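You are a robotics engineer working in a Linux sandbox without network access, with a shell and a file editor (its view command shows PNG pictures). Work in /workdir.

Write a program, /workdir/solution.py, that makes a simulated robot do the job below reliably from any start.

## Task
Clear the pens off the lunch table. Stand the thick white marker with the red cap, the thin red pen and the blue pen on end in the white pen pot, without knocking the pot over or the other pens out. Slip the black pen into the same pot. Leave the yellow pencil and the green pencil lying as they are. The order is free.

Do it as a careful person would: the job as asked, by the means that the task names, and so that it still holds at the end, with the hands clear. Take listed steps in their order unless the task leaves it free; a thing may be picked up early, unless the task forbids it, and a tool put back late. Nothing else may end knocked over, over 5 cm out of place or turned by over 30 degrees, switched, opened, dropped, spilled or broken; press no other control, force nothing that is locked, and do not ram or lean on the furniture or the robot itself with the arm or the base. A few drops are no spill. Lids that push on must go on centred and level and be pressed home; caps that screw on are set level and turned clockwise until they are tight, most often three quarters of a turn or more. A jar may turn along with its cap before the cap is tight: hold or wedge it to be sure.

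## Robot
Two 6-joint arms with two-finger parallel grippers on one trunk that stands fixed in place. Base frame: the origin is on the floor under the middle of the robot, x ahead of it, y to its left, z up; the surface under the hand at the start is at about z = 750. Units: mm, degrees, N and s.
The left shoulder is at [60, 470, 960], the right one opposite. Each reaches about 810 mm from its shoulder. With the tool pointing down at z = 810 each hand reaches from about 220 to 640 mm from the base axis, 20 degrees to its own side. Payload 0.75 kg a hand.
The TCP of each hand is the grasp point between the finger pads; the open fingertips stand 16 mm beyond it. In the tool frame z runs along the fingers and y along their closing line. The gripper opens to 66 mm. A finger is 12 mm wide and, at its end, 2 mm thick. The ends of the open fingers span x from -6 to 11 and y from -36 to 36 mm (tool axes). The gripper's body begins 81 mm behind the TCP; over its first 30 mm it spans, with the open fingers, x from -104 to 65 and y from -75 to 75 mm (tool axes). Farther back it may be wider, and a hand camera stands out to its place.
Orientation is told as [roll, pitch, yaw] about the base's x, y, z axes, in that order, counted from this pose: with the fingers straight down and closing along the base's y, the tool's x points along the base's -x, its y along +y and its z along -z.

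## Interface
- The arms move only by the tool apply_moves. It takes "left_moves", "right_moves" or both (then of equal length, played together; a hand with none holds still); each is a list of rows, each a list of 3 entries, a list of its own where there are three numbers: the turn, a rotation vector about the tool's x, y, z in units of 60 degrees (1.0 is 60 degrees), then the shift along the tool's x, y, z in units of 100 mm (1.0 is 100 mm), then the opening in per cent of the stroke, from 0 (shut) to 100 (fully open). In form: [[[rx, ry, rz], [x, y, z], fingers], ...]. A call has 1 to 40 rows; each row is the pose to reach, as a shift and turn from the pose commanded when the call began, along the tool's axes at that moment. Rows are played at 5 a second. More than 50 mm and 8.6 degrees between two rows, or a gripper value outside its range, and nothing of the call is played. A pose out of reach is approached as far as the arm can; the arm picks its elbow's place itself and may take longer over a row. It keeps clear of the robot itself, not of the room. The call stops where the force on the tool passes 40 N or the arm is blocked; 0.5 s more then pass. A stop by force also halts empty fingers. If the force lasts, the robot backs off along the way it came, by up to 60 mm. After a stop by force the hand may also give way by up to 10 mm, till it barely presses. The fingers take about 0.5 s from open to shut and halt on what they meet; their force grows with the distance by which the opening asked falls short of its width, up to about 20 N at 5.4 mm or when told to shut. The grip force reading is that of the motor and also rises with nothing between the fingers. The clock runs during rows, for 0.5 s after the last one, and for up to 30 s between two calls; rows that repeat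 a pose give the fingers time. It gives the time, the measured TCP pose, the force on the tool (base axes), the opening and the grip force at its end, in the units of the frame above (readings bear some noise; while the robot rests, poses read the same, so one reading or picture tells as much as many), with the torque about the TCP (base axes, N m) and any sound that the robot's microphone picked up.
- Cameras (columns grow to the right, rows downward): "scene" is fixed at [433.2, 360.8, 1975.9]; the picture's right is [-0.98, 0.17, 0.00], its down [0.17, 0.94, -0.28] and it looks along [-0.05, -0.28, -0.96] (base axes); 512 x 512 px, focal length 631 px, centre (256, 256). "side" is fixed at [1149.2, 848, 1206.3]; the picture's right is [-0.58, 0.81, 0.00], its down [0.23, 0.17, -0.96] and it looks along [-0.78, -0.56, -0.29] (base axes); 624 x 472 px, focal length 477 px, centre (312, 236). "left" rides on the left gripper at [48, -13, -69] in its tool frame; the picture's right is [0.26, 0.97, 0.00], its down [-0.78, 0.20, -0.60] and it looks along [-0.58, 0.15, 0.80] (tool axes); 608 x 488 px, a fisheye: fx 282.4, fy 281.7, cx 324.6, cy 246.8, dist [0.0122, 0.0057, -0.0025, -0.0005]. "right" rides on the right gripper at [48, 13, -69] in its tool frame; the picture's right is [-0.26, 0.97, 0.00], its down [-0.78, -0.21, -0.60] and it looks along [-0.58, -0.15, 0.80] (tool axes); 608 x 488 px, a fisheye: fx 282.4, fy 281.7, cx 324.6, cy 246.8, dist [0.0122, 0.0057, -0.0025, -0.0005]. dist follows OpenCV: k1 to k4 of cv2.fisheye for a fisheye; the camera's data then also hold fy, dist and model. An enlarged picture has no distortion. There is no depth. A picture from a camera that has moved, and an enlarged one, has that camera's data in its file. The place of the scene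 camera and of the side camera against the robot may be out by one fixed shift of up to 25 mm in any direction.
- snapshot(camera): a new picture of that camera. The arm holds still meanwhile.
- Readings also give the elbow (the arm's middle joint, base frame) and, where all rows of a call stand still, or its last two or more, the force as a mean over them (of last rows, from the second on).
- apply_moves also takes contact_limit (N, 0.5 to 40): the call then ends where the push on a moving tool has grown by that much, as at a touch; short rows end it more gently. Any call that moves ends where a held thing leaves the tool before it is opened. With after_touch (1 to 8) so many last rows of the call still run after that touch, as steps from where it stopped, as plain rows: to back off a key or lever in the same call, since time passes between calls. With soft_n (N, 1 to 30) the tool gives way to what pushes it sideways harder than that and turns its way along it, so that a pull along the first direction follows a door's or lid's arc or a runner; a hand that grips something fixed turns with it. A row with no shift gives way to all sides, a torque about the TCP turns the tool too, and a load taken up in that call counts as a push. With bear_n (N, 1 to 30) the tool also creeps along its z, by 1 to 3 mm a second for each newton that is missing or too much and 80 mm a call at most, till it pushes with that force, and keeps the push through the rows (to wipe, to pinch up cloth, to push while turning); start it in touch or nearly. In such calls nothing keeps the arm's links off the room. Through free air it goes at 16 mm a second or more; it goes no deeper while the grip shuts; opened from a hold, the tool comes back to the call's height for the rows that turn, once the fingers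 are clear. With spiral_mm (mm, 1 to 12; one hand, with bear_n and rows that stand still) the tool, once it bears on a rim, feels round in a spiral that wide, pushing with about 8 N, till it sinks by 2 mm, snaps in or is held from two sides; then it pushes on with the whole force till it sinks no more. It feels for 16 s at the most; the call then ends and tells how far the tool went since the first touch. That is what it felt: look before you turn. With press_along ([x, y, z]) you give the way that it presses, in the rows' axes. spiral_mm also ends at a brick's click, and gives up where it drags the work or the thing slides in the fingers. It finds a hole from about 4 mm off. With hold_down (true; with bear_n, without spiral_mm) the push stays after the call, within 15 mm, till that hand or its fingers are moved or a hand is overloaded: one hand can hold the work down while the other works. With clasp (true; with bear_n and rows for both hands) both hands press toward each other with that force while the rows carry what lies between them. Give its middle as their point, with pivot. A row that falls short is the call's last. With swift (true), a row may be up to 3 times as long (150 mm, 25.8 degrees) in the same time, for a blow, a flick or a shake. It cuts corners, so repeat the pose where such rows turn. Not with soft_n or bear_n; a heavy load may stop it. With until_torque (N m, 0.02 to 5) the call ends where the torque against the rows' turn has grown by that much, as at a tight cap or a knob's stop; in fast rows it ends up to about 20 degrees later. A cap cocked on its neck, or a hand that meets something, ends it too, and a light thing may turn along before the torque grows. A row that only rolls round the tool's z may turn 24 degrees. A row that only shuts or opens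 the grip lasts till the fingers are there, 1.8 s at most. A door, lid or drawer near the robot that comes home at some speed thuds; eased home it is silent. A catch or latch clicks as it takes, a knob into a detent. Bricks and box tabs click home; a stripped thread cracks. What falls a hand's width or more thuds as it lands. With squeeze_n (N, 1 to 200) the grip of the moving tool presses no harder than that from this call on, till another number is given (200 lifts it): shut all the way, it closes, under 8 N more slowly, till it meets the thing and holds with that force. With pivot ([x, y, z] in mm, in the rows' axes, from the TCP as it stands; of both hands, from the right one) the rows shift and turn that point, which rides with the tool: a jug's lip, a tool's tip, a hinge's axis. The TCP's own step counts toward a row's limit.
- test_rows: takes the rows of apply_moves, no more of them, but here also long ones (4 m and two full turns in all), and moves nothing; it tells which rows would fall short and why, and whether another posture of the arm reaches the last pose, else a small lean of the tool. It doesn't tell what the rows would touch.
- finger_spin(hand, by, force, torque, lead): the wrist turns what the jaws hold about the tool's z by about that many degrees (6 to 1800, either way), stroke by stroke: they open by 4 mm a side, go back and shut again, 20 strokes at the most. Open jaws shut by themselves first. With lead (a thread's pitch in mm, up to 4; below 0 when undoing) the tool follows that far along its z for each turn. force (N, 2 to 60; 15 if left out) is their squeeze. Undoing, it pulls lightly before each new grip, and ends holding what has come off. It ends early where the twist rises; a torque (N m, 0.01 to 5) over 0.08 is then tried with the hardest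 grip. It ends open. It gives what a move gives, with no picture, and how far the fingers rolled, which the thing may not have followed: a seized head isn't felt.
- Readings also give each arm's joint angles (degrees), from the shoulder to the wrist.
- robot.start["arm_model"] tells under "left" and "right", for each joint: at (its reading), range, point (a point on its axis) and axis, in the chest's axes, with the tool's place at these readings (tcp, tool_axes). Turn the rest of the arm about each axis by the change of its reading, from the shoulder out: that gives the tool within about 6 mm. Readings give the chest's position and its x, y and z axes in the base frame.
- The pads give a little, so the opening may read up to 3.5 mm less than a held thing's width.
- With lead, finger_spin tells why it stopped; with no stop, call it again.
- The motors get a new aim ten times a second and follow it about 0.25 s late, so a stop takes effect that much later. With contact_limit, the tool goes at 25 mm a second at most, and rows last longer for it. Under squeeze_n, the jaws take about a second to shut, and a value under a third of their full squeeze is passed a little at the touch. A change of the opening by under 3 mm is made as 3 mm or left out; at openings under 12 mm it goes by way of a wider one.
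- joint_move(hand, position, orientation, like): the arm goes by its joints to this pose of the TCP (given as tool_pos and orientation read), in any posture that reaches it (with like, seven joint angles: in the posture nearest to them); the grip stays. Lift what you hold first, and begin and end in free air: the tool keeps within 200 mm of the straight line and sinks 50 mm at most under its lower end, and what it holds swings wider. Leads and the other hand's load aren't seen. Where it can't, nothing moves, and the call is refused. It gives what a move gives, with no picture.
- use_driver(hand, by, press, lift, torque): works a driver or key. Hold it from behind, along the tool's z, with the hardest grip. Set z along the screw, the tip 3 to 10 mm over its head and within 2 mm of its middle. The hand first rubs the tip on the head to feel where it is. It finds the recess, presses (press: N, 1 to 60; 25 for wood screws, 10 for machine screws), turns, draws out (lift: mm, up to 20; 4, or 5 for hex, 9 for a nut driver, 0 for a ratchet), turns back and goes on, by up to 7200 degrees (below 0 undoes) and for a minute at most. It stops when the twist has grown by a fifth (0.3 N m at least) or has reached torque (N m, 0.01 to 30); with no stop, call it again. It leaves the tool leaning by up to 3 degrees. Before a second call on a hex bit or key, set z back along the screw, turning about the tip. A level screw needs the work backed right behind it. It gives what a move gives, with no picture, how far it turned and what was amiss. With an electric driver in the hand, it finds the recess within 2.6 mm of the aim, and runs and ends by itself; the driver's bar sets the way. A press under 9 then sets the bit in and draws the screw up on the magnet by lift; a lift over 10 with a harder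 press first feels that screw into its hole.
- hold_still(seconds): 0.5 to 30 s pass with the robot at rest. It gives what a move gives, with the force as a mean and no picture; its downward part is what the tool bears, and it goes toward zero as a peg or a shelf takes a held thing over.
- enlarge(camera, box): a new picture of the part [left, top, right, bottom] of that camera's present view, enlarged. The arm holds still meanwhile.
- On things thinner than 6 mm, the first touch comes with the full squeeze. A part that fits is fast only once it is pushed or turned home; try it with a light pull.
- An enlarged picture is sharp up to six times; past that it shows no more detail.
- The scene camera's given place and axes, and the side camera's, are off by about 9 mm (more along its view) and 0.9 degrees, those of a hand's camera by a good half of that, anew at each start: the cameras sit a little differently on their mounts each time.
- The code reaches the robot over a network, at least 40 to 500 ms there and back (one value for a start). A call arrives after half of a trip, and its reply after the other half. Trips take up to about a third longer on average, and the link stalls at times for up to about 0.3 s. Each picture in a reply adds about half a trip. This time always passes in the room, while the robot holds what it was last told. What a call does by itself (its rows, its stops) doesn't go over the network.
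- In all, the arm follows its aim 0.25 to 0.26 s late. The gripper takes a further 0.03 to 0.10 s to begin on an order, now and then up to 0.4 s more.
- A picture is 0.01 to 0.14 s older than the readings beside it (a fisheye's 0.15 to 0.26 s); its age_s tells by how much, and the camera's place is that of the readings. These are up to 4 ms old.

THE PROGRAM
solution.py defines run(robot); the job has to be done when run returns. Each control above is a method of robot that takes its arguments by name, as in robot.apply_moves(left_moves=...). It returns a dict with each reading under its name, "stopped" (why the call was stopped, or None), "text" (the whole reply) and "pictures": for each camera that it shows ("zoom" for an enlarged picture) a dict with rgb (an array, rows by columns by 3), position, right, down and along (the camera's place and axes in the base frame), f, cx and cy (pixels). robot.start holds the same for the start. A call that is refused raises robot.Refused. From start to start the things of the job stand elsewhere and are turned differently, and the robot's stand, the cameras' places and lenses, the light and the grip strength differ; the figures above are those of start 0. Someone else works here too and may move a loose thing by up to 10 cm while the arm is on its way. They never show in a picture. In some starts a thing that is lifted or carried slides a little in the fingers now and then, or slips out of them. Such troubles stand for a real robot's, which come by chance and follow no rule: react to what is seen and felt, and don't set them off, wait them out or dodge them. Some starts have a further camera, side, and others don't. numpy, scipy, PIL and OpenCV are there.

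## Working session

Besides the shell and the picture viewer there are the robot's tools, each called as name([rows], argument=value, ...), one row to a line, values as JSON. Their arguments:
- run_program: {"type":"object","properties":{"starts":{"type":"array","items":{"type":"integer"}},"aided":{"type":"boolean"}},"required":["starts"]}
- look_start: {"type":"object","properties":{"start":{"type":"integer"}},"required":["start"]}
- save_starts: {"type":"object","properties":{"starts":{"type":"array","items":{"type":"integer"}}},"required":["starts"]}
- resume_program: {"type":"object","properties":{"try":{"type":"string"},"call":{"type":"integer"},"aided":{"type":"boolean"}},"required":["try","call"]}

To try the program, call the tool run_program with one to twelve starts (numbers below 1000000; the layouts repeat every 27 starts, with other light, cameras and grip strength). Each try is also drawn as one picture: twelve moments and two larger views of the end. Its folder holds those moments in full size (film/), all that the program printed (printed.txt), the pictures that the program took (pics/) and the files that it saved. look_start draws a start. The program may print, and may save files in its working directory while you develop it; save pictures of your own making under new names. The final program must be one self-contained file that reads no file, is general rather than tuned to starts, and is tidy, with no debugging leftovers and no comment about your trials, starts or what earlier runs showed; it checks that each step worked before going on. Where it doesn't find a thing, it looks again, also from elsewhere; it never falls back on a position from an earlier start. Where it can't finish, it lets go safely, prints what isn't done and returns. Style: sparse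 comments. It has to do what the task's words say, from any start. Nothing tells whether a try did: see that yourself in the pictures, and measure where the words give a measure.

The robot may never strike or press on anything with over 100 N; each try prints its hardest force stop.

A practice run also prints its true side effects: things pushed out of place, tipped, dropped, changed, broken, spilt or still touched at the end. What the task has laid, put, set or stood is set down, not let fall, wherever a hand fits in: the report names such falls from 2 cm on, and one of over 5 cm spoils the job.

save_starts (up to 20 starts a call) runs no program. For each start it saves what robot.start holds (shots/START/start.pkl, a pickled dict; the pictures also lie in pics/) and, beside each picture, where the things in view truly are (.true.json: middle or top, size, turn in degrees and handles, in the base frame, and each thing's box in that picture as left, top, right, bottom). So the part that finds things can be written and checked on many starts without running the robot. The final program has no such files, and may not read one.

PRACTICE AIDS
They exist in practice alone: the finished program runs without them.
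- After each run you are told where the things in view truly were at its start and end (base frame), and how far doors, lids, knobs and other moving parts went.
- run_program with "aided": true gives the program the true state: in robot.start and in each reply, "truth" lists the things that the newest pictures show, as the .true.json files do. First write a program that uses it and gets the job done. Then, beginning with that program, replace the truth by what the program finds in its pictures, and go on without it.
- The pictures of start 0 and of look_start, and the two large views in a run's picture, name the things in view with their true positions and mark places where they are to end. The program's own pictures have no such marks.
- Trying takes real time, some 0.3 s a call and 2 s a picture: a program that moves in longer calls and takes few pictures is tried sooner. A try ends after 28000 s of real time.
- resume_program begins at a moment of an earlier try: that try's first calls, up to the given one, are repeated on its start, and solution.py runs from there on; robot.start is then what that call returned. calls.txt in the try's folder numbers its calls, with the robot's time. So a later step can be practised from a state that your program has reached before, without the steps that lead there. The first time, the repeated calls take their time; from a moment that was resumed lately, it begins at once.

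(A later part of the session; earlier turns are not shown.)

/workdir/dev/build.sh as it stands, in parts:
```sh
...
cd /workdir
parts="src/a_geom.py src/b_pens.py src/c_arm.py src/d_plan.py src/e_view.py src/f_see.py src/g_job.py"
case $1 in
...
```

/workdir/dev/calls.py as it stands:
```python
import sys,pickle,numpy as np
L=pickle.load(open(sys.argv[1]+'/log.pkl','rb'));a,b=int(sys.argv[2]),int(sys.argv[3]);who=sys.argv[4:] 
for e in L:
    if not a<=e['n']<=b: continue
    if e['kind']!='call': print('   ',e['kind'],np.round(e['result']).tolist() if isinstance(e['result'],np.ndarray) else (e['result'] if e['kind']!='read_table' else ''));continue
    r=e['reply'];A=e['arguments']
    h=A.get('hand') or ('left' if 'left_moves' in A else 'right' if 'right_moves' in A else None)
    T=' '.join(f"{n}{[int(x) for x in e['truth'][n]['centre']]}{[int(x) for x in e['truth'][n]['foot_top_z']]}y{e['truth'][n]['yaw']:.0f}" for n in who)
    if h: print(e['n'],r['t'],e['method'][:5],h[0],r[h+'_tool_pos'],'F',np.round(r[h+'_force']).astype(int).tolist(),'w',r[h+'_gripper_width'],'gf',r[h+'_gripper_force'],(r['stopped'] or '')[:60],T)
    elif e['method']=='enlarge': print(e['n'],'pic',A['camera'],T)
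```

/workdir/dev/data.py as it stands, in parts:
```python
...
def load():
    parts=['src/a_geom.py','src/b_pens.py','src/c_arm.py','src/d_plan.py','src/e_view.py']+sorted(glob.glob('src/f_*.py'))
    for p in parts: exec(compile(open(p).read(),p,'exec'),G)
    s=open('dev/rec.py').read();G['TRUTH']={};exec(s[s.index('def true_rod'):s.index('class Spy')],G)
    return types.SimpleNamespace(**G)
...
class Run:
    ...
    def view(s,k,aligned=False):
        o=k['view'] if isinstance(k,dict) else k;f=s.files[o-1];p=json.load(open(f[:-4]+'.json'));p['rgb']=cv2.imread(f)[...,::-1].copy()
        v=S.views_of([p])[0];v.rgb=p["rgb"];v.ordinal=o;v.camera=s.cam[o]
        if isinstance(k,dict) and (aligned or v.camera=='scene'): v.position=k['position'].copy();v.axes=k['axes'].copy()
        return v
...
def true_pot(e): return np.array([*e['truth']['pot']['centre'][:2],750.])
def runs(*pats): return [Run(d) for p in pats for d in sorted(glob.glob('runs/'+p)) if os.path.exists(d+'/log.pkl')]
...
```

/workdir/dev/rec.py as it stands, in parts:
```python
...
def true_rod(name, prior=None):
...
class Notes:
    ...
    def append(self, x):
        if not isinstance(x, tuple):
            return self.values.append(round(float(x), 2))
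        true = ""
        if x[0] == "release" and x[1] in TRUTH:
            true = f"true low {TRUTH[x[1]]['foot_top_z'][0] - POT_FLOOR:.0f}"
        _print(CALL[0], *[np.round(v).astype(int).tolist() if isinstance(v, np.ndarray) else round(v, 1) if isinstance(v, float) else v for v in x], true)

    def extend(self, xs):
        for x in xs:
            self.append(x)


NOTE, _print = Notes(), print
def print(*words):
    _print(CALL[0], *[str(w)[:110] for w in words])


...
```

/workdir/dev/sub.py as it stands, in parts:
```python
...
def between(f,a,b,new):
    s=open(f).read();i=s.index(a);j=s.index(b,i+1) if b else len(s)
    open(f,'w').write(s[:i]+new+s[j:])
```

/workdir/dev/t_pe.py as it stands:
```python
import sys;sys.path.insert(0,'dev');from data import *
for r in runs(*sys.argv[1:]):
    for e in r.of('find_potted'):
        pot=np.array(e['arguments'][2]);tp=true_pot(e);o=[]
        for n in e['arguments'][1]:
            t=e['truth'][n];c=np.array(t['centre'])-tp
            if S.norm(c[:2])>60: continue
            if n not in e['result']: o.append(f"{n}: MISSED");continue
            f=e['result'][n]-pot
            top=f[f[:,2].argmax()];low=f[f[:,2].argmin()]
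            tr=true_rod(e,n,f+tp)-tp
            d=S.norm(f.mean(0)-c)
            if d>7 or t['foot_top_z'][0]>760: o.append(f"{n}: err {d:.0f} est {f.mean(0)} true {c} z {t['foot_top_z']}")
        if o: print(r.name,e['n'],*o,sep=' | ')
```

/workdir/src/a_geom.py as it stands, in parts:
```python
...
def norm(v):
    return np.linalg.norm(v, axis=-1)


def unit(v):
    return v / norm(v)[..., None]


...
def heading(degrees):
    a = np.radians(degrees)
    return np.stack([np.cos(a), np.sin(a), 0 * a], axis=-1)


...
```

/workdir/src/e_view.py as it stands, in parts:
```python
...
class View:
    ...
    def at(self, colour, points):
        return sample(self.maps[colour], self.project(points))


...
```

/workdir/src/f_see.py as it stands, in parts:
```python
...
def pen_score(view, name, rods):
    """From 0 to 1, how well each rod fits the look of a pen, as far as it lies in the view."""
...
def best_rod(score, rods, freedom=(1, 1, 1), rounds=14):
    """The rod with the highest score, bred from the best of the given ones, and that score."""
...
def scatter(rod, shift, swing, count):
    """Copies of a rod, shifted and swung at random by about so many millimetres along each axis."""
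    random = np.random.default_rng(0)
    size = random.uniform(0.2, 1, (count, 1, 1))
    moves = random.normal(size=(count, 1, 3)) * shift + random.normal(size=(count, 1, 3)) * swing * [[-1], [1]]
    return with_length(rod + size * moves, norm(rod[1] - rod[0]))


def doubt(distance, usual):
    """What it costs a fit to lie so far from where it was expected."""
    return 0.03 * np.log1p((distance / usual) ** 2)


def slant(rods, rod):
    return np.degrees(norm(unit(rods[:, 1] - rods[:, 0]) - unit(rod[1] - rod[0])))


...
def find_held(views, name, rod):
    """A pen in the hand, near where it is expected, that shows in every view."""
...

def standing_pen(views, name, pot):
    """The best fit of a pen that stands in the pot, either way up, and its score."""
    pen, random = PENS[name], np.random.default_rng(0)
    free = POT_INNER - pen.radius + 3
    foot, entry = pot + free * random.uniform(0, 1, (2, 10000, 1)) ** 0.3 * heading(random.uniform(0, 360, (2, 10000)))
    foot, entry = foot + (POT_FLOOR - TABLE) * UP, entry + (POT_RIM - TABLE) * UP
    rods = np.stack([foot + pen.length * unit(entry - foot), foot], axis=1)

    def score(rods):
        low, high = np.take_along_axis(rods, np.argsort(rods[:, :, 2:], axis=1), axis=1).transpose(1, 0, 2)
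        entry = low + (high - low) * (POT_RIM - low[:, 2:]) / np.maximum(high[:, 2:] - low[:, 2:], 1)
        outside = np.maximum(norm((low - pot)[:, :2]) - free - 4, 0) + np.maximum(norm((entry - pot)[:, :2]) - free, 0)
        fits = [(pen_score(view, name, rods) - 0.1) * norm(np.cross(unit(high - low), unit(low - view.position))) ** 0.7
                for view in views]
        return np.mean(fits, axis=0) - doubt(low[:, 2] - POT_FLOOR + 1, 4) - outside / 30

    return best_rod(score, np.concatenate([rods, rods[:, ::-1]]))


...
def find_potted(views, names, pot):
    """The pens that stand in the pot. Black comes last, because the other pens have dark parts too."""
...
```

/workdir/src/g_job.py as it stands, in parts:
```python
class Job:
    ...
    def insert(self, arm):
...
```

run_program(starts=[126,127,128,129,130,131,132,133,134], aided=true)

```text
start 126: the program ran to its end; ended at 678 s after 521 calls; force stops 0; side effects: none; picture: runs/016_start126/film.png
truly, at the start (base frame, mm): marker pen middle [573.0, 220.0, 759.0], turned -174.0 degrees; pot of pens top [366.0, 13.0, 754.0], turned -162.0 degrees; pen middle [478.0, 112.0, 755.0], turned -71.0 degrees; pen middle [318.0, -277.0, 755.0], turned 146.0 degrees; pen middle [367.0, -156.0, 755.0], turned 95.0 degrees; pen pot middle [366.0, 13.0, 799.0], turned -162.0 degrees; pencil middle [586.0, -190.0, 754.0], turned 45.0 degrees
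truly, at the end (base frame, mm): marker pen middle [369.0, 19.0, 816.0], turned -84.0 degrees; pot of pens top [366.0, 14.0, 754.0], turned -166.0 degrees; pen middle [365.0, 0.0, 814.0], turned -29.0 degrees; pen middle [385.0, 23.0, 816.0], turned 99.0 degrees; pen middle [356.0, 33.0, 822.0], turned 93.0 degrees; pen pot middle [366.0, 14.0, 799.0], turned -166.0 degrees; shift list middle [353.0, -636.0, 750.0], its own corners [[429.0, -802.0, 750.0], [535.0, -620.0, 750.0], [277.0, -471.0, 751.0], [172.0, -653.0, 750.0]], 100% lying open; paper cup middle [-35.0, -672.0, 806.0], turned 45.0 degrees
10 plan black right (1, 60, 20, 0, 0) False 0.0 
54 plan marker left (1, 60, 30, 0, 0) False 1.0 
90 plan marker right (0, 18.0, 20, 0, 0) True 0.0 
98 Looking again: the marker pen lies too far from where it was expected.
107 plan marker right (0, 18.0, 20, 0, 0) True 0.7 
143 lean marker 6.4 [-8, 1, 154] 128.0 
159 release marker 5.1 0.0 -1.2 [1, 0, 0] [3, -16, 4] [3, -19, 4] true low -1
187 plan red left (1, 30, 20, 0, 0) False 0.2 
241 plan red left (0, 28.0, 20, 0, 0) True 0.0 
276 lean red 1.5 [10, 2, 160] 119.9 
292 release red 4.8 0.0 -1.0 [-2, 0, 0] [-21, 3, 5] [-21, 4, 4] true low 1
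323 plan blue right (0, 28.0, 10, 0, 0) True 1.0 
328 camera right [-2, 2, -1] [0, -3, 0] 0.7 
356 lean blue 2.5 [-16, -3, 155] 122.5 
363 Looking again: the blue pen is not over its place in the pot.
402 lean blue 1.3 [-12, 2, 156] 126.5 
419 release blue 5.7 0.0 -0.1 [-1, 0, 0] [19, 0, 14] [19, -4, 4] true low 12
446 plan black right (0, 28.0, 20, 0, 0) True 0.0 
479 lean black 8.1 [-6, -12, 151] 129.8 
495 release black 20.3 10.0 -3.2 [2, -3, 0] [-7, 0, 13] [-8, 0, 4] true low 9
521 The marker and the three pens stand in the pot.
calls 521 pictures 127 t [677.5]

start 127: the program ran to its end; ended at 583 s after 524 calls; force stops 0; side effects: none; picture: runs/016_start127/film.png
truly, at the start (base frame, mm): marker pen middle [510.0, 328.0, 759.0], turned 138.0 degrees; pot of pens top [466.0, 123.0, 754.0], turned 136.0 degrees; pen middle [461.0, 224.0, 755.0], turned -170.0 degrees; pen middle [477.0, -181.0, 755.0], turned 15.0 degrees; pen middle [523.0, -40.0, 755.0], turned -51.0 degrees; pen pot middle [466.0, 123.0, 799.0], turned 136.0 degrees
truly, at the end (base frame, mm): marker pen middle [484.0, 124.0, 821.0], turned 174.0 degrees; pot of pens top [466.0, 123.0, 754.0], turned 136.0 degrees; pen middle [471.0, 133.0, 814.0], turned 6.0 degrees; pen middle [484.0, 107.0, 821.0], turned 0.0 degrees; pen middle [468.0, 123.0, 816.0], turned 27.0 degrees; pen pot middle [466.0, 123.0, 799.0], turned 136.0 degrees; paper cup middle [550.0, -700.0, 806.0], turned 90.0 degrees
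11 plan red left (0, 28.0, 20, 0, -14) True 2.5 
47 lean red 2.5 [4, 2, 158] 123.8 
63 release red 0.4 0.0 -1.9 [-2, -1, 0] [-18, 2, 4] [-18, 4, 4] true low 4
91 plan black right (0, 28.0, 10, -15, 0) True 6.2 
98 Looking again: the black pen lies too far from where it was expected.
120 plan black left (1, 60, 30, 0, 0) False 1.2 
128 Looking again: the black pen lies too far from where it was expected.
149 plan black right (1, 30, 20, 8, 28) False 5.0 
154 camera right [2, -1, 0] [2, 2, -1] 0.6 
206 plan marker left (0, 18.0, 20, 0, 0) True 0.4 
246 lean marker 1.8 [13, 12, 155] 127.4 
262 release marker 9.6 0.0 -2.2 [-1, -1, 0] [-10, -12, 4] [-11, -12, 4] true low 2
289 plan black left (0, 28.0, 20, 0, 0) True 0.0 
322 lean black 4.9 [-9, -6, 157] 123.4 
338 release black 8.4 0.0 -2.5 [0, 0, 0] [-23, -12, 3] [-24, -12, 4] true low -2
365 plan blue right (0, 28.0, 10, 0, 0) True 1.6 
371 camera right [4, 0, -1] [-1, -2, 1] 0.6 
373 Looking again: the blue pen lies too far from where it was expected.
396 plan blue right (1, 60, 20, 0, 0) False 0.0 
400 camera right [3, -2, 0] [1, 3, -1] 0.7 
445 plan blue left (0, 28.0, 20, 0, 0) True 0.0 
481 lean blue 3.9 [10, 0, 151] 128.1 
497 release blue 9.5 0.0 -2.0 [-1, 0, 0] [-7, -17, 4] [-8, -18, 4] true low 3
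524 The marker and the three pens stand in the pot.
calls 524 pictures 138 t [582.6]

start 128: the program ran to its end; ended at 575 s after 469 calls; force stops 0; side effects: none; picture: runs/016_start128/film.png
truly, at the start (base frame, mm): marker pen middle [418.0, 270.0, 759.0], turned 176.0 degrees; pot of pens top [457.0, 149.0, 754.0], turned -70.0 degrees; pen middle [604.0, 164.0, 755.0], turned -35.0 degrees; pen middle [544.0, -270.0, 755.0], turned 25.0 degrees; pen middle [549.0, -11.0, 755.0], turned 108.0 degrees; pen pot middle [457.0, 149.0, 799.0], turned -70.0 degrees
truly, at the end (base frame, mm): marker pen middle [468.0, 145.0, 818.0], turned 178.0 degrees; pot of pens top [457.0, 149.0, 754.0], turned -70.0 degrees; pen middle [445.0, 141.0, 814.0], turned 105.0 degrees; pen middle [457.0, 153.0, 819.0], turned -106.0 degrees; pen middle [448.0, 148.0, 817.0], turned -95.0 degrees; pen pot middle [457.0, 149.0, 799.0], turned -70.0 degrees; paper cup middle [550.0, -700.0, 806.0], turned 90.0 degrees
10 plan marker left (0, 18.0, 28, 0, 14) True 2.5 
18 Looking again: the marker pen lies too far from where it was expected.
28 plan marker left (0, 18.0, 20, 8, 14) True 2.9 
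68 lean marker 4.7 [1, -6, 168] 114.9 
84 release marker 1.3 0.0 -1.8 [-2, -1, 0] [-16, 5, 4] [-15, 6, 4] true low -1
112 plan red left (1, 114.0, 0, -8, 28) True 16.1 
152 lean red 3.5 [-4, 0, 156] 121.5 
168 release red 7.0 0.0 -2.2 [0, 1, 0] [-12, 21, 4] [-11, 22, 4] true low 4
196 plan black left (0, 28.0, 20, 8, -14) True 7.3 
222 Looking again: it found no way there; nothing moved.
256 lean black 5.3 [2, -3, 160] 121.7 
272 release black 10.2 0.0 -2.0 [1, 0, 0] [-1, 27, 4] [-1, 29, 4] true low 1
301 plan blue right (1, 60, 20, 0, 0) False 0.0 
351 plan blue left (0, 28.0, 20, 0, 0) True 0.0 
386 Looking again: the blue pen was not seen in the hand.
424 lean blue 3.0 [0, -2, 151] 128.1 
440 release blue 9.7 0.0 -2.3 [0, 2, 0] [7, 22, 4] [8, 22, 4] true low 3
468 The marker and the three pens stand in the pot.
calls 468 pictures 120 t [574.8]

start 129: the program ran to its end; ended at 406 s after 390 calls; force stops 0; side effects: none; picture: runs/016_start129/film.png
truly, at the start (base frame, mm): marker pen middle [501.0, 192.0, 759.0], turned 60.0 degrees; pot of pens top [458.0, -34.0, 754.0], turned 69.0 degrees; pen middle [587.0, 25.0, 755.0], turned -49.0 degrees; pen middle [573.0, -264.0, 755.0], turned -163.0 degrees; pen middle [504.0, -199.0, 755.0], turned -176.0 degrees; pen pot middle [458.0, -34.0, 799.0], turned 69.0 degrees
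truly, at the end (base frame, mm): marker pen middle [463.0, -53.0, 821.0], turned 93.0 degrees; pot of pens top [458.0, -34.0, 754.0], turned 68.0 degrees; pen middle [469.0, -30.0, 812.0], turned 140.0 degrees; pen middle [457.0, -20.0, 815.0], turned 29.0 degrees; pen middle [458.0, -31.0, 816.0], turned 34.0 degrees; pen pot middle [458.0, -34.0, 799.0], turned 68.0 degrees
10 plan marker left (0, 18.0, 20, 0, 0) True 0.0 
22 Looking again: the marker pen is not where it was seen.
32 plan marker left (1, 30, 20, 0, 0) False 0.0 
74 plan marker left (0, 18.0, 10, 0, 0) True 1.0 
107 lean marker 4.5 [3, -2, 152] 124.6 
123 release marker 3.5 0.0 -1.9 [3, 0, 0] [3, 15, 4] [1, 19, 4] true low -1
151 plan red left (1, 114.0, 28, 0, 0) True 9.8 
187 lean red 6.2 [1, 0, 166] 115.0 
203 release red 6.6 0.0 -6.4 [2, -5, 0] [-11, 13, -1] [-18, 19, 4] true low -3
230 plan blue right (0, 28.0, 20, 0, 0) True 0.0 
264 lean blue 1.0 [-13, 13, 162] 117.4 
281 release blue 5.2 0.0 -0.3 [-1, 1, 0] [-19, -1, 12] [-24, -4, 4] true low -1
310 plan black right (0, 28.0, 20, 0, 0) True 0.0 
345 lean black 1.0 [-12, 6, 158] 122.8 
361 release black 7.7 0.0 2.3 [-1, 0, 0] [-18, -7, 8] [-20, -9, 4] true low -1
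390 The marker and the three pens stand in the pot.
calls 390 pictures 97 t [406.2]

start 130: the program ran to its end; ended at 886 s after 545 calls; force stops 0; side effects: none; picture: runs/016_start130/film.png
truly, at the start (base frame, mm): marker pen middle [494.0, 260.0, 759.0], turned 110.0 degrees; pot of pens top [498.0, 55.0, 754.0], turned -83.0 degrees; pen middle [606.0, 143.0, 755.0], turned 176.0 degrees; pen middle [598.0, -136.0, 755.0], turned -7.0 degrees; pen middle [473.0, -111.0, 755.0], turned 71.0 degrees; pen pot middle [498.0, 55.0, 799.0], turned -83.0 degrees
truly, at the end (base frame, mm): marker pen middle [491.0, 58.0, 817.0], turned 25.0 degrees; pot of pens top [499.0, 52.0, 754.0], turned -84.0 degrees; pen middle [506.0, 46.0, 813.0], turned -6.0 degrees; pen middle [495.0, 45.0, 820.0], turned 91.0 degrees; pen middle [511.0, 36.0, 824.0], turned 76.0 degrees; pen pot middle [499.0, 52.0, 799.0], turned -84.0 degrees
11 plan red left (0, 28.0, 0, -8, 14) True 7.4 
37 Looking again: it found no way there; nothing moved.
59 lean red 1.4 [6, -2, 151] 122.1 
75 release red 0.1 0.0 -3.3 [-1, 0, 0] [-17, 1, 3] [-17, 1, 4] true low -2
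102 plan black right (1, 30, 20, 0, 0) False 0.0 
155 plan marker left (0, 18.0, 20, 0, 0) True 0.0 
192 lean marker 2.2 [1, -3, 168] 111.7 
208 release marker 8.6 0.0 -2.7 [1, 1, 0] [-3, 16, 3] [-5, 16, 4] true low -1
235 plan blue right (1, 60, 30, 0, 0) False 1.0 
289 plan blue right (0, 28.0, 20, 0, 0) True 0.0 
312 Looking again: the blue pen is no longer in the hand.
335 plan blue right (0, 28.0, 20, 0, 0) True 0.7 
369 lean blue 1.1 [0, -7, 162] 114.8 
376 Looking again: the blue pen is not over its place in the pot.
413 lean blue 15.6 [-2, -42, 163] 111.7 
427 lean blue 3.0 [-2, -4, 153] 115.1 
443 release blue 13.7 0.0 1.5 [0, -1, 0] [2, -25, 7] [3, -28, 4] true low -1
469 plan black right (0, 28.0, 20, 0, 0) True 0.0 
502 lean black 1.1 [5, -8, 162] 113.4 
518 release black 21.1 0.0 4.6 [1, -3, 0] [9, -26, 11] [6, -28, 4] true low -1
544 The marker and the three pens stand in the pot.
calls 544 pictures 137 t [885.3]

start 131: the program ran to its end; ended at 654 s after 501 calls; force stops 0; side effects: none; picture: runs/016_start131/film.png
truly, at the start (base frame, mm): marker pen middle [463.0, 177.0, 759.0], turned 154.0 degrees; pot of pens top [527.0, 11.0, 754.0], turned -31.0 degrees; pen middle [423.0, -42.0, 755.0], turned 91.0 degrees; pen middle [558.0, -315.0, 755.0], turned -166.0 degrees; pen middle [600.0, -190.0, 755.0], turned -3.0 degrees; pen pot middle [527.0, 11.0, 799.0], turned -31.0 degrees
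truly, at the end (base frame, mm): marker pen middle [530.0, -6.0, 821.0], turned 122.0 degrees; pot of pens top [527.0, 12.0, 754.0], turned -30.0 degrees; pen middle [516.0, -11.0, 821.0], turned -59.0 degrees; pen middle [523.0, 16.0, 813.0], turned 159.0 degrees; pen middle [542.0, 13.0, 815.0], turned -67.0 degrees; pen pot middle [527.0, 12.0, 799.0], turned -30.0 degrees
10 plan red left (0, 28.0, 28, 0, 28) True 4.0 
17 Looking again: the red pen lies too far from where it was expected.
26 plan red left (0, 28.0, 20, 8, 28) True 4.4 
50 Looking again: the red pen is no longer in the hand.
61 plan red left (0, 28.0, 20, 0, 0) True 0.0 
73 Looking again: the red pen lies too far from where it was expected.
84 plan marker left (0, 18.0, 0, -8, 0) True 3.3 
125 lean marker 4.6 [14, -10, 163] 110.7 
141 release marker 2.7 5.0 -5.0 [-1, -1, 0] [-13, 8, 6] [-14, 8, 4] true low 2
170 plan blue right (0, 28.0, 20, 0, 0) True 0.0 
203 lean blue 2.8 [0, -2, 162] 115.3 
219 release blue 18.0 35.0 -4.7 [0, 1, 0] [17, -5, 36] [14, -6, 4] true low 29
246 plan black right (1, 60, 20, 0, 0) False 0.0 
301 plan black right (0, 28.0, 20, 0, 0) True 0.0 
321 Looking again: the black pen is no longer in the hand.
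343 plan black right (0, 28.0, 20, 0, 0) True 0.7 
377 lean black 1.9 [-3, 8, 164] 112.2 
393 release black 18.7 20.0 -4.6 [0, 3, 0] [5, 23, 21] [0, 19, 4] true low 13
421 plan red left (0, 28.0, 20, 0, 0) True 0.7 
456 lean red 7.9 [-11, -3, 151] 125.0 
472 release red 16.1 15.0 -5.1 [3, -1, 0] [-18, 4, 16] [-20, 9, 4] true low 15
501 The marker and the three pens stand in the pot.
calls 501 pictures 132 t [653.8]

start 132: the program ran to its end; ended at 656 s after 522 calls; force stops 0; side effects: none; picture: runs/016_start132/film.png
truly, at the start (base frame, mm): marker pen middle [448.0, 309.0, 759.0], turned -18.0 degrees; pot of pens top [570.0, 145.0, 754.0], turned 78.0 degrees; pen middle [415.0, 192.0, 755.0], turned 99.0 degrees; pen middle [541.0, -158.0, 755.0], turned 5.0 degrees; pen middle [471.0, -20.0, 755.0], turned 179.0 degrees; pen pot middle [570.0, 145.0, 799.0], turned 78.0 degrees
truly, at the end (base frame, mm): marker pen middle [581.0, 135.0, 819.0], turned 164.0 degrees; pot of pens top [570.0, 145.0, 754.0], turned 78.0 degrees; pen middle [558.0, 135.0, 814.0], turned -78.0 degrees; pen middle [566.0, 141.0, 815.0], turned -80.0 degrees; pen middle [577.0, 145.0, 823.0], turned -91.0 degrees; pen pot middle [570.0, 145.0, 799.0], turned 78.0 degrees
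11 plan marker left (0, 18.0, 10, 0, 0) True 1.0 
44 lean marker 5.4 [5, -6, 156] 120.5 
61 release marker 0.1 0.0 -0.2 [-2, -1, 0] [-8, 1, 12] [-12, 3, 4] true low -1
91 plan red left (0, 28.0, 20, 0, 0) True 0.0 
126 lean red 4.2 [5, -4, 155] 124.5 
142 release red 3.4 0.0 1.8 [0, 2, 0] [-4, 18, 8] [-6, 21, 4] true low -1
172 plan blue right (1, 60, 20, 0, 0) False 0.0 
225 plan blue left (0, 28.0, 20, 0, 0) True 0.0 
244 Looking again: the blue pen is no longer in the hand.
268 plan blue left (0, 28.0, 20, 0, 0) True 0.7 
302 lean blue 1.2 [5, 3, 148] 129.8 
318 release blue 2.8 0.0 -0.3 [1, 1, 0] [3, 19, 5] [1, 22, 4] true low -2
348 plan black left (0, 28.0, 20, 0, 0) True 0.0 
369 Looking again: the black pen is no longer in the hand.
395 plan black left (0, 28.0, 20, 0, 0) True 0.7 
416 Looking again: the black pen is no longer in the hand.
441 plan black left (0, 28.0, 28, 0, 0) True 0.8 
476 lean black 4.1 [13, 13, 145] 135.7 
492 release black 5.0 0.0 -0.4 [0, 0, 0] [14, 12, 6] [14, 14, 4] true low -1
522 The marker and the three pens stand in the pot.
calls 522 pictures 124 t [655.9]

start 133: the program ran to its end; ended at 607 s after 501 calls; force stops 0; side effects: none; picture: runs/016_start133/film.png
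truly, at the start (base frame, mm): marker pen middle [431.0, 316.0, 759.0], turned 150.0 degrees; pot of pens top [437.0, 57.0, 754.0], turned -170.0 degrees; pen middle [524.0, 168.0, 755.0], turned -10.0 degrees; pen middle [484.0, -224.0, 755.0], turned 122.0 degrees; pen middle [516.0, -138.0, 755.0], turned 0.0 degrees; pen pot middle [437.0, 57.0, 799.0], turned -170.0 degrees
truly, at the end (base frame, mm): marker pen middle [446.0, 61.0, 822.0], turned -153.0 degrees; pot of pens top [437.0, 57.0, 754.0], turned -169.0 degrees; pen middle [442.0, 46.0, 813.0], turned -4.0 degrees; pen middle [439.0, 72.0, 814.0], turned 22.0 degrees; pen middle [431.0, 44.0, 822.0], turned 103.0 degrees; pen pot middle [437.0, 57.0, 799.0], turned -169.0 degrees
11 plan marker left (0, 18.0, 20, 8, 0) True 1.3 
22 Looking again: the marker pen is not where it was seen.
33 plan marker left (0, 18.0, 20, 0, 14) True 2.6 
71 lean marker 7.0 [2, -19, 161] 120.1 
87 release marker 0.1 0.0 -2.5 [0, 1, 0] [6, 11, 4] [6, 12, 4] true low 1
115 plan red left (1, 30, 20, 0, 0) False 0.0 
119 camera left [7, -5, 5] [-3, 0, -2] 0.6 
136 Looking again: the red pen is no longer in the hand.
159 plan red left (1, 30, 20, 0, 0) False 0.7 
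215 plan red left (0, 28.0, 20, 0, 0) True 0.0 
251 lean red 5.8 [6, 15, 157] 122.6 
267 release red 4.7 0.0 -2.9 [-1, -1, 0] [-20, 0, 3] [-20, 0, 4] true low 3
295 plan blue right (0, 28.0, 20, 0, 0) True 1.6 
329 lean blue 2.4 [6, -5, 163] 114.1 
345 release blue 11.9 0.0 0.5 [-2, 1, 0] [-24, 8, 7] [-25, 5, 4] true low -1
373 plan black right (1, 60, 20, 0, 0) False 0.0 
425 plan black right (0, 28.0, 20, 0, 0) True 0.0 
458 lean black 2.9 [8, -1, 155] 121.9 
474 release black 16.7 0.0 -3.1 [1, -2, 0] [-4, -31, 3] [-6, -30, 4] true low -1
501 The marker and the three pens stand in the pot.
calls 501 pictures 126 t [606.8]

start 134: the program ran to its end; ended at 487 s after 429 calls; force stops 0; side effects: none; picture: runs/016_start134/film.png
truly, at the start (base frame, mm): marker pen middle [680.0, 267.0, 759.0], turned 60.0 degrees; pot of pens top [504.0, 47.0, 754.0], turned -132.0 degrees; pen middle [567.0, 166.0, 755.0], turned 167.0 degrees; pen middle [478.0, -228.0, 755.0], turned -81.0 degrees; pen middle [604.0, -87.0, 755.0], turned -27.0 degrees; pen pot middle [504.0, 47.0, 799.0], turned -132.0 degrees
truly, at the end (base frame, mm): marker pen middle [521.0, 38.0, 821.0], turned 157.0 degrees; pot of pens top [504.0, 47.0, 754.0], turned -132.0 degrees; pen middle [503.0, 39.0, 813.0], turned -66.0 degrees; pen middle [497.0, 66.0, 816.0], turned 41.0 degrees; pen middle [490.0, 57.0, 815.0], turned 78.0 degrees; pen pot middle [504.0, 47.0, 799.0], turned -132.0 degrees; paper cup middle [550.0, -700.0, 806.0], turned 90.0 degrees
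11 plan black right (1, 60, 30, 8, 28) False 5.7 
19 Looking again: the black pen lies too far from where it was expected.
28 plan black right (1, 60, 30, 8, 14) False 5.0 
73 plan marker left (0, 18.0, 20, -8, -28) True 5.1 
80 Looking again: the marker pen lies too far from where it was expected.
89 plan marker left (0, 18.0, 28, -8, -28) True 5.9 
129 lean marker 6.7 [1, 8, 156] 128.4 
131 Looking again: the left arm fell short.
153 lean marker 1.6 [10, -1, 159] 128.8 
169 release marker 1.9 0.0 -3.3 [1, -5, 0] [-12, 2, 2] [-15, 7, 4] true low 1
198 plan red left (0, 28.0, 28, 0, 0) True 1.1 
231 lean red 6.3 [1, -1, 162] 120.3 
247 release red 4.9 0.0 -3.3 [6, -2, 0] [-5, 19, 2] [-10, 24, 4] true low 2
275 plan blue right (0, 28.0, 20, 0, 0) True 0.0 
307 lean blue 1.2 [-12, 16, 167] 108.8 
323 release blue 9.2 5.0 -3.0 [-2, 0, 0] [-24, -4, 8] [-24, -5, 4] true low -1
350 plan black right (0, 28.0, 20, 0, 0) True 0.0 
385 lean black 2.7 [-6, 5, 160] 115.8 
401 release black 11.9 0.0 1.2 [1, -2, 0] [-16, -17, 7] [-19, -18, 4] true low -1
427 The marker and the three pens stand in the pot.
calls 427 pictures 109 t [486.7]
```

```bash
cd /workdir; python - <<'E'
import pickle
L=pickle.load(open('runs/016_start134/log.pkl','rb'))
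for e in L:
    if e['kind']=='call' and e['n'] in(130,131): print(e['reply']['text'][:420].replace('\n',' | '),e['reply']['left_joint angles'])
E
python dev/show.py 016_start126:345:364 016_start130:360:377 016_start128:378:387 016_start128:416:425 5 380; python dev/calls.py runs/016_start130 370 376 blue marker red| cut -c1-240; python dev/calls.py runs/016_start126 357 363 blue marker red| cut -c1-240
```

```text
t: 135.7 | left_tool_pos: [521.6, 35.9, 1068.3] | left_orientation: [-0.5, 49.1, 170.5] | left_force: [-17.1, 22.6, -8.1] | left_ft_torque: [-0.2, -0.3, -0.16] | left_gripper_width: 15.8 | left_gripper_force: 16.4 | left_joint angles: [52.8, 34.0, 0.0, 51.6, -37.2, 60.5, -127.8] | left_elbow: [190.9, 296.9, 1175.0] | right_tool_pos: [475.4, -120.9, 1062.5] | right_orientation: [8.2, -34.1, 78.2] | right_force: [-14.5, -7.5, -4.7] | right_ft [52.8, 34.0, 0.0, 51.6, -37.2, 60.5, -127.8]
t: 137.1 | left_tool_pos: [551.6, 10.0, 1074.0] | left_orientation: [-0.7, 49.5, 170.0] | left_force: [-11.2, 14.3, -4.1] | left_ft_torque: [-0.13, -0.32, -0.09] | left_gripper_width: 15.8 | left_gripper_force: 16.6 | left_joint angles: [51.9, 52.2, 0.0, 17.0, -32.7, 73.1, -139.0] | left_elbow: [229.0, 255.2, 1096.8] | left hand out of reach, approached as far as the arm can: row 4 (row 4: the arm is stretched; short by 10.0 mm and 0. [51.9, 52.2, 0.0, 17.0, -32.7, 73.1, -139.0]
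370 590.3 apply r [503.9, 49.6, 1049.7] F [-6, -10, -7] w 8.4 gf 18.4  blue[506, 54, 1007][935, 1078]y31 marker[497, 70, 821][754, 889]y-77 red[504, 50, 813][750, 875]y-6
371 591.7 apply r [503.9, 74.8, 1059.8] F [-14, -25, -5] w 8.4 gf 18.3  blue[507, 80, 1017][946, 1089]y27 marker[497, 70, 821][754, 889]y-77 red[504, 50, 813][750, 875]y-6
372 593.6 apply r [500.6, 72.9, 1014.5] F [3, 6, 4] w 8.0 gf 18.3  blue[503, 78, 969][898, 1041]y24 marker[497, 70, 821][754, 889]y-77 red[504, 50, 813][750, 875]y-6
373 595.3 apply r [495.5, 72.8, 996.8] F [2, 4, 6] w 8.4 gf 18.5  blue[489, 73, 954][885, 1022]y26 marker[483, 64, 822][753, 890]y23 red[504, 50, 813][750, 875]y-6
374 596.9 apply r [494.1, 70.4, 973.1] F [2, 5, 5] w 8.0 gf 18.7  blue[484, 69, 930][864, 997]y27 marker[490, 59, 816][751, 881]y30 red[504, 47, 813][750, 875]y-10
376 pic left blue[484, 69, 929][862, 996]y27 marker[490, 59, 816][751, 881]y30 red[504, 47, 813][750, 875]y-10
    align_with_pot True
    find_held [[516.0, 85.0, 994.0], [463.0, 54.0, 865.0]]
357 450.9 apply r [361.6, 9.2, 1044.3] F [1, -1, -9] w 8.2 gf 21.5  blue[355, 22, 993][922, 1064]y81 marker[373, 18, 816][751, 881]y-85 red[368, 1, 813][750, 876]y-28
358 452.3 apply r [366.3, 39.2, 1070.8] F [-10, -14, -2] w 8.2 gf 21.4  blue[362, 53, 1019][948, 1091]y93 marker[373, 18, 816][751, 881]y-85 red[368, 1, 813][750, 876]y-28
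359 453.9 apply r [367.0, 35.2, 1028.2] F [2, 4, 7] w 8.2 gf 21.6  blue[362, 49, 977][906, 1049]y99 marker[373, 18, 816][751, 881]y-85 red[368, 1, 813][750, 876]y-28
360 455.2 apply r [366.5, 32.6, 1005.5] F [1, 3, 5] w 8.2 gf 21.9  blue[361, 47, 955][883, 1026]y98 marker[373, 18, 816][751, 881]y-85 red[368, 1, 813][750, 876]y-28
361 456.6 apply r [365.7, 28.8, 983.1] F [1, 3, 5] w 8.2 gf 21.2  blue[359, 43, 933][861, 1004]y98 marker[373, 18, 816][751, 881]y-85 red[368, 1, 813][750, 876]y-28
363 pic left blue[359, 43, 932][860, 1003]y96 marker[373, 18, 816][751, 881]y-85 red[368, 1, 813][750, 876]y-28
    align_with_pot True
    find_held [[361.0, 45.0, 980.0], [362.0, 28.0, 840.0]]
```

View /workdir/dev/m0.png

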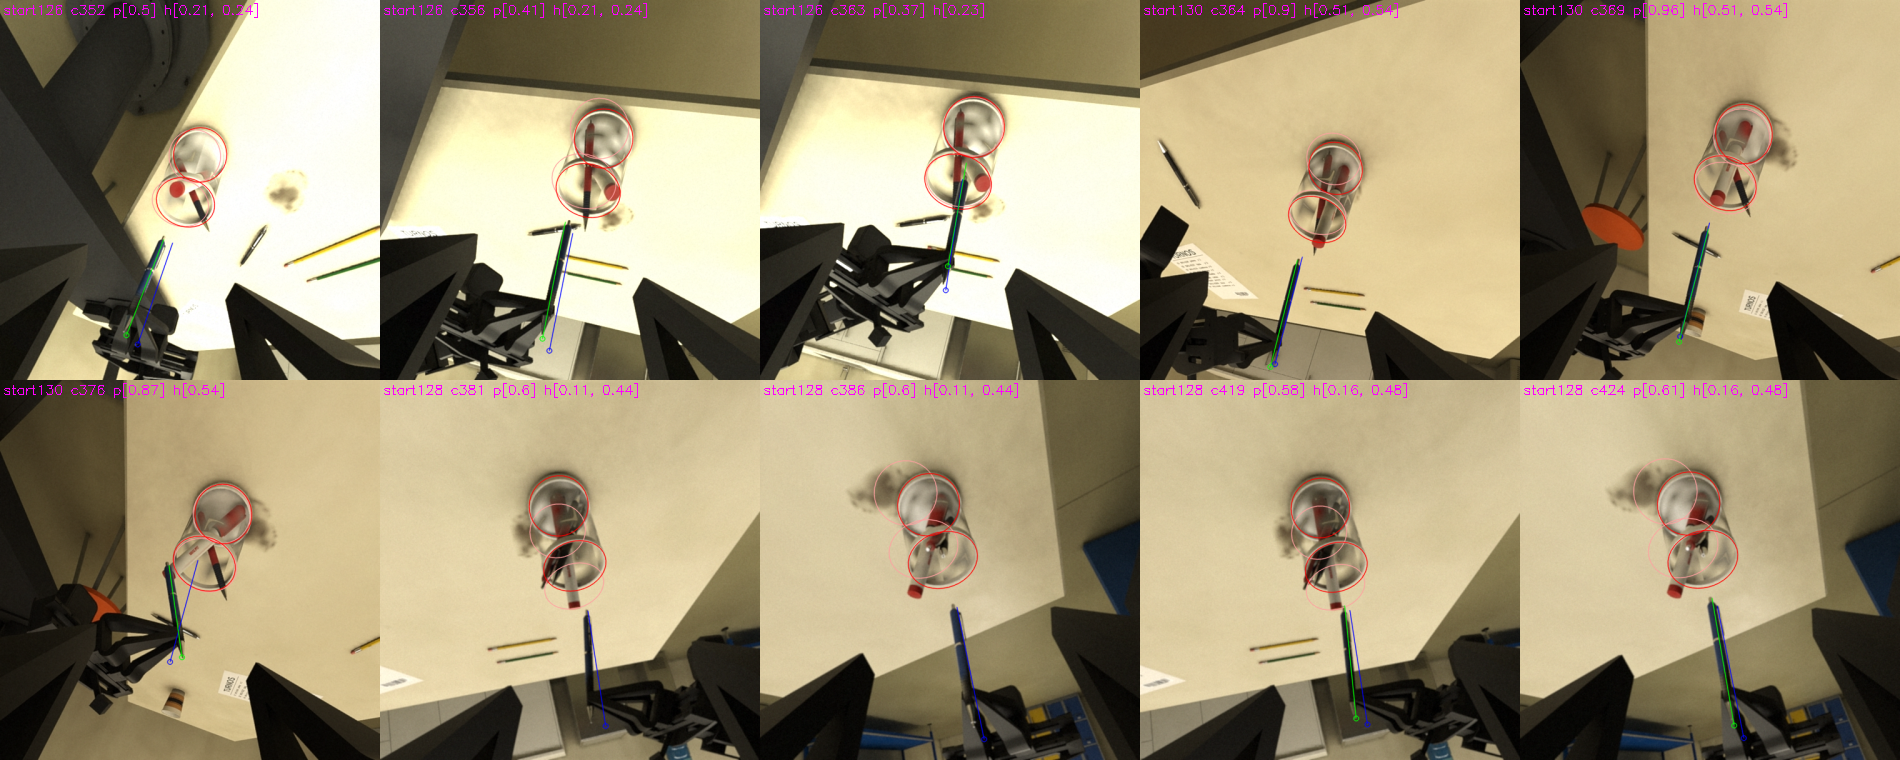

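```bash
cd /workdir; python dev/t_pe.py '015*' '016*' | cut -c1-250; python - <<'E'
import sys;sys.path.insert(0,'dev');from data import *
r=runs('016_start130')[0]
for e in r.of('find_potted'):
    if 300<e['n']<370:
        print(e['n'],e['arguments'][2],{n:v-e['arguments'][2] for n,v in e['result'].items()},e['scores'],true_pot(e))
E
```

```text
015_start110 | 420 | marker: err 9 est [-1.4 -5.8 60.5] true [-9. -7. 66.] z [751.0, 882.0] | blue: MISSED
015_start110 | 479 | blue: MISSED
015_start110 | 526 | marker: err 7 est [-12.6 -12.   67.1] true [-14.  -5.  67.] z [751.0, 883.0] | blue: MISSED
015_start115 | 334 | black: err 12 est [-2.1  5.6 67. ] true [ 8. 11. 65.] z [751.0, 878.0]
015_start116 | 423 | marker: MISSED
015_start120 | 266 | marker: err 7 est [ 2.8 -4.5 69.6] true [  6. -11.  71.] z [754.0, 889.0]
015_start120 | 380 | marker: err 7 est [ 4.3 -4.3 68.9] true [  6. -11.  71.] z [754.0, 889.0]
015_start120 | 427 | marker: err 25 est [-15.5  -0.6  65.1] true [  6. -11.  71.] z [754.0, 889.0]
015_start120 | 509 | black: err 12 est [11.   1.8 63.9] true [16. 12. 69.] z [751.0, 888.0]
015_start120 | 585 | blue: err 24 est [18.4  8.  67. ] true [-1. 21. 72.] z [753.0, 891.0] | black: err 19 est [ 1.6 22.9 70.2] true [17. 11. 69.] z [751.0, 888.0]
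015_start125 | 508 | blue: err 12 est [-6.5 10.  65.6] true [ 1.  0. 66.] z [751.0, 882.0] | black: err 7 est [ 0.1  3.1 63.9] true [-5.  8. 64.] z [751.0, 878.0]
016_start126 | 185 | marker: err 8 est [ 5.2 12.9 65.2] true [-2. 13. 68.] z [753.0, 884.0]
016_start126 | 239 | marker: err 8 est [ 5.  13.1 64.8] true [-2. 13. 68.] z [753.0, 884.0]
016_start126 | 320 | marker: err 7 est [10.8  4.5 60. ] true [ 7.  5. 66.] z [751.0, 881.0]
016_start126 | 386 | marker: err 15 est [-7.   0.9 61.3] true [ 7.  5. 66.] z [751.0, 881.0]
016_start126 | 444 | marker: err 9 est [ 5.3  8.1 66.7] true [-3.  5. 65.] z [752.0, 879.0]
016_start126 | 519 | marker: err 13 est [15.8  5.5 62. ] true [ 3.  5. 66.] z [751.0, 880.0] | blue: err 35 est [-14.6  17.1  68.3] true [19.  9. 66.] z [751.0, 881.0]
016_start127 | 363 | marker: err 15 est [24.4  7.3 73.7] true [16. -5. 70.] z [753.0, 887.0]
016_start127 | 522 | blue: err 8 est [ 15.2 -10.4  66.3] true [ 18. -16.  71.] z [752.0, 891.0] | black: err 9 est [ 6.6 -7.9 64.9] true [ 2.  0. 66.] z [750.0, 881.0]
016_start128 | 348 | black: err 9 est [-3.6 -6.4 62.8] true [-9. -1. 67.] z [751.0, 882.0]
016_start130 | 286 | marker: err 11 est [ 3.4  8.2 63. ] true [-1. 15. 71.] z [754.0, 889.0]
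016_start130 | 332 | marker: err 25 est [15.5 -3.2 68. ] true [-1. 15. 71.] z [754.0, 889.0]
016_start130 | 542 | black: err 19 est [ -6.6 -11.4  72.6] true [ 12. -16.  74.] z [753.0, 895.0]
016_start131 | 243 | marker: err 14 est [-18.8 -11.3  67.6] true [-8. -3. 72.] z [754.0, 889.0]
016_start131 | 298 | marker: err 14 est [-18.8 -11.3  68. ] true [-8. -3. 72.] z [754.0, 889.0]
016_start131 | 340 | marker: err 14 est [-18.9 -11.1  67.7] true [-8. -3. 72.] z [754.0, 889.0]
016_start134 | 425 | blue: err 9 est [-0.5 24.3 70.4] true [-7. 19. 66.] z [752.0, 881.0]
332 [503.   49.8 750. ] {'red': array([[ 44.9,  -8.8, 121.2],
       [-33.3,  -0.6,   2.9]]), 'marker': array([[ 11.2, -19. ,   2.6],
       [ 19.7,  12.7, 133.5]])} [0.42, 0.08] [498.  55. 750.]
```

```bash
cd /workdir; cat > dev/t_knob.py <<'E'
import sys;sys.path.insert(0,'dev');from data import *
from multiprocessing import Pool
cv2.setNumThreads(1)
jobs=[(r.d,i) for r in runs('015*','016*') for i,e in enumerate(r.log) if e['kind']=='find_potted' and 'marker' in e['arguments'][1] and len(e['arguments'][1])>1][::2]
def work(j):
    r=Run(j[0]);e=r.log[j[1]];V=[r.view(k,True) for k in e['arguments'][0]];pot=np.array(e['arguments'][2]);tp=true_pot(e);out=[]
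    for w in W:
        G['KNOB']=w;G['NOTE']=[];f=S.find_potted(V,e['arguments'][1],pot)
        out.append([S.norm(f[n].mean(0)-pot-(np.array(e['truth'][n]['centre'])-tp)) if n in f else 40 if n in e['arguments'][1] else np.nan for n in S.TARGETS])
    return out
W=[float(a) for a in sys.argv[1:]]
with Pool(2) as p: O=np.array(p.map(work,jobs))
print(len(O))
for k,w in enumerate(W): print(w,'mean',np.nanmean(O[:,k],0),'>8',(O[:,k]>8).sum(0),'missed',(O[:,k]==40).sum(0))
E
python - <<'E'
import sys;sys.path.insert(0,'dev');from sub import *
sub('src/f_see.py',('''def standing_pen(''','''def red_knob(view, points):
    """How well a round red end, as thick as the marker, shows at each point."""
    rings = np.array([5, 14])[:, None, None] * heading(np.arange(0, 360, 45.0)) @ view.axes
    inner, outer = view.at("red", points[:, None, None] + rings).mean(axis=-1).T
    return inner - outer


def standing_pen('''),
('''        return np.mean(fits, axis=0) - doubt(low''','''        if name == "marker":
            fits = np.add(fits, [KNOB * red_knob(view, 0.97 * high + 0.03 * low) for view in views])
        return np.mean(fits, axis=0) - doubt(low'''))
E
export OMP_NUM_THREADS=1 OPENBLAS_NUM_THREADS=1; time python dev/t_knob.py 0 0.2 0.4
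```

```text
43
0.0 mean [5.1 1.8 6.4 5.3] >8 [7 0 4 4] missed [0 0 1 0]
0.2 mean [3.4 1.8 6.8 6.9] >8 [0 0 5 6] missed [0 0 1 0]
0.4 mean [4.2 1.9 5.4 6.7] >8 [5 0 4 5] missed [0 0 0 0]
real	5m40.619s
user	9m23.389s
sys	0m49.785s
```

```bash
cd /workdir; sed -i 's/KNOB \* red_knob/0.2 * red_knob/' src/f_see.py; python - <<'E'
import sys;sys.path.insert(0,'dev');from sub import *
between('src/f_see.py','def find_held(','def red_knob','''def find_held(views, name, rod):
    """A pen in the hand, near where it is expected, that shows in every view."""
    def fits(rods):
        scores = np.array([pen_score(view, name, rods) for view in views])
        if name == "blue":  # Lit from above, its upright barrel can look black.
            scores += DULL * np.array([pen_score(view, "black", rods) for view in views])
        return scores

    def score(rods):
        return fits(rods).mean(axis=0) - doubt(norm((rods - rod).mean(axis=1)), 12) - doubt(slant(rods, rod), 5)

    found, _ = best_rod(score, scatter(rod, 24, 12, 24000), rounds=20)
    NOTE.extend(fits(found[None])[:, 0])
    return found if fits(found[None]).min() > 0.15 else None


''')
E
cat > dev/t_dull.py <<'E'
import sys;sys.path.insert(0,'dev');from data import *
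from multiprocessing import Pool
cv2.setNumThreads(1)
jobs=[(r.d,i) for r in runs('014*','015*','016*') for i,e in enumerate(r.log) if e['kind']=='find_held' and e['arguments'][1]=='blue']
def work(j):
    r=Run(j[0]);e=r.log[j[1]];V=[r.view(k,True) for k in e['arguments'][0]]
    pot=np.array([x for x in r.log[:j[1]] if x['kind']=='align_with_pot'][-1]['arguments'][1]);tp=true_pot(e);out=[]
    for w in W:
        G['DULL']=w;G['NOTE']=[];f=S.find_held(V,'blue',e['arguments'][2])
        if f is None: out.append([40,min(G['NOTE'])]);continue
        t=true_rod(e,'blue',f-pot+tp)-tp+pot;k=f[:,2].argmin();d=f[k]-t[k]
        out.append([S.norm(d) if len(V)==2 else S.norm(np.cross(d,S.unit(f[k]-V[0].position))),min(G['NOTE'])])
    return out
W=[float(a) for a in sys.argv[1:]]
with Pool(2) as p: O=np.array(p.map(work,jobs))
print(len(O))
for k,w in enumerate(W): print(w,'mean',O[:,k,0].mean(),'worst',np.sort(O[:,k,0])[::-1][:8],'scores',np.sort(O[:,k,1])[:8]*100)
E
export OMP_NUM_THREADS=1 OPENBLAS_NUM_THREADS=1; time python dev/t_dull.py 0 0.4 0.7
```

```text
59
0.0 mean 6.469094410512155 worst [40.  40.  16.3 11.5 10.5 10.4  9.9  9.3] scores [10.7 13.6 15.  15.2 16.2 16.2 18.3 19.3]
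0.4 mean 5.046626188794299 worst [15.9  9.4  8.9  8.8  8.4  7.9  7.3  7.2] scores [22.1 23.3 26.4 28.5 31.1 31.4 33.6 37.8]
0.7 mean 4.943105010244105 worst [15.8  9.2  8.8  8.4  8.4  7.4  7.1  6.9] scores [28.1 33.1 34.8 39.  44.  44.2 45.6 46.4]
real	1m33.376s
user	2m36.642s
sys	0m12.202s
```

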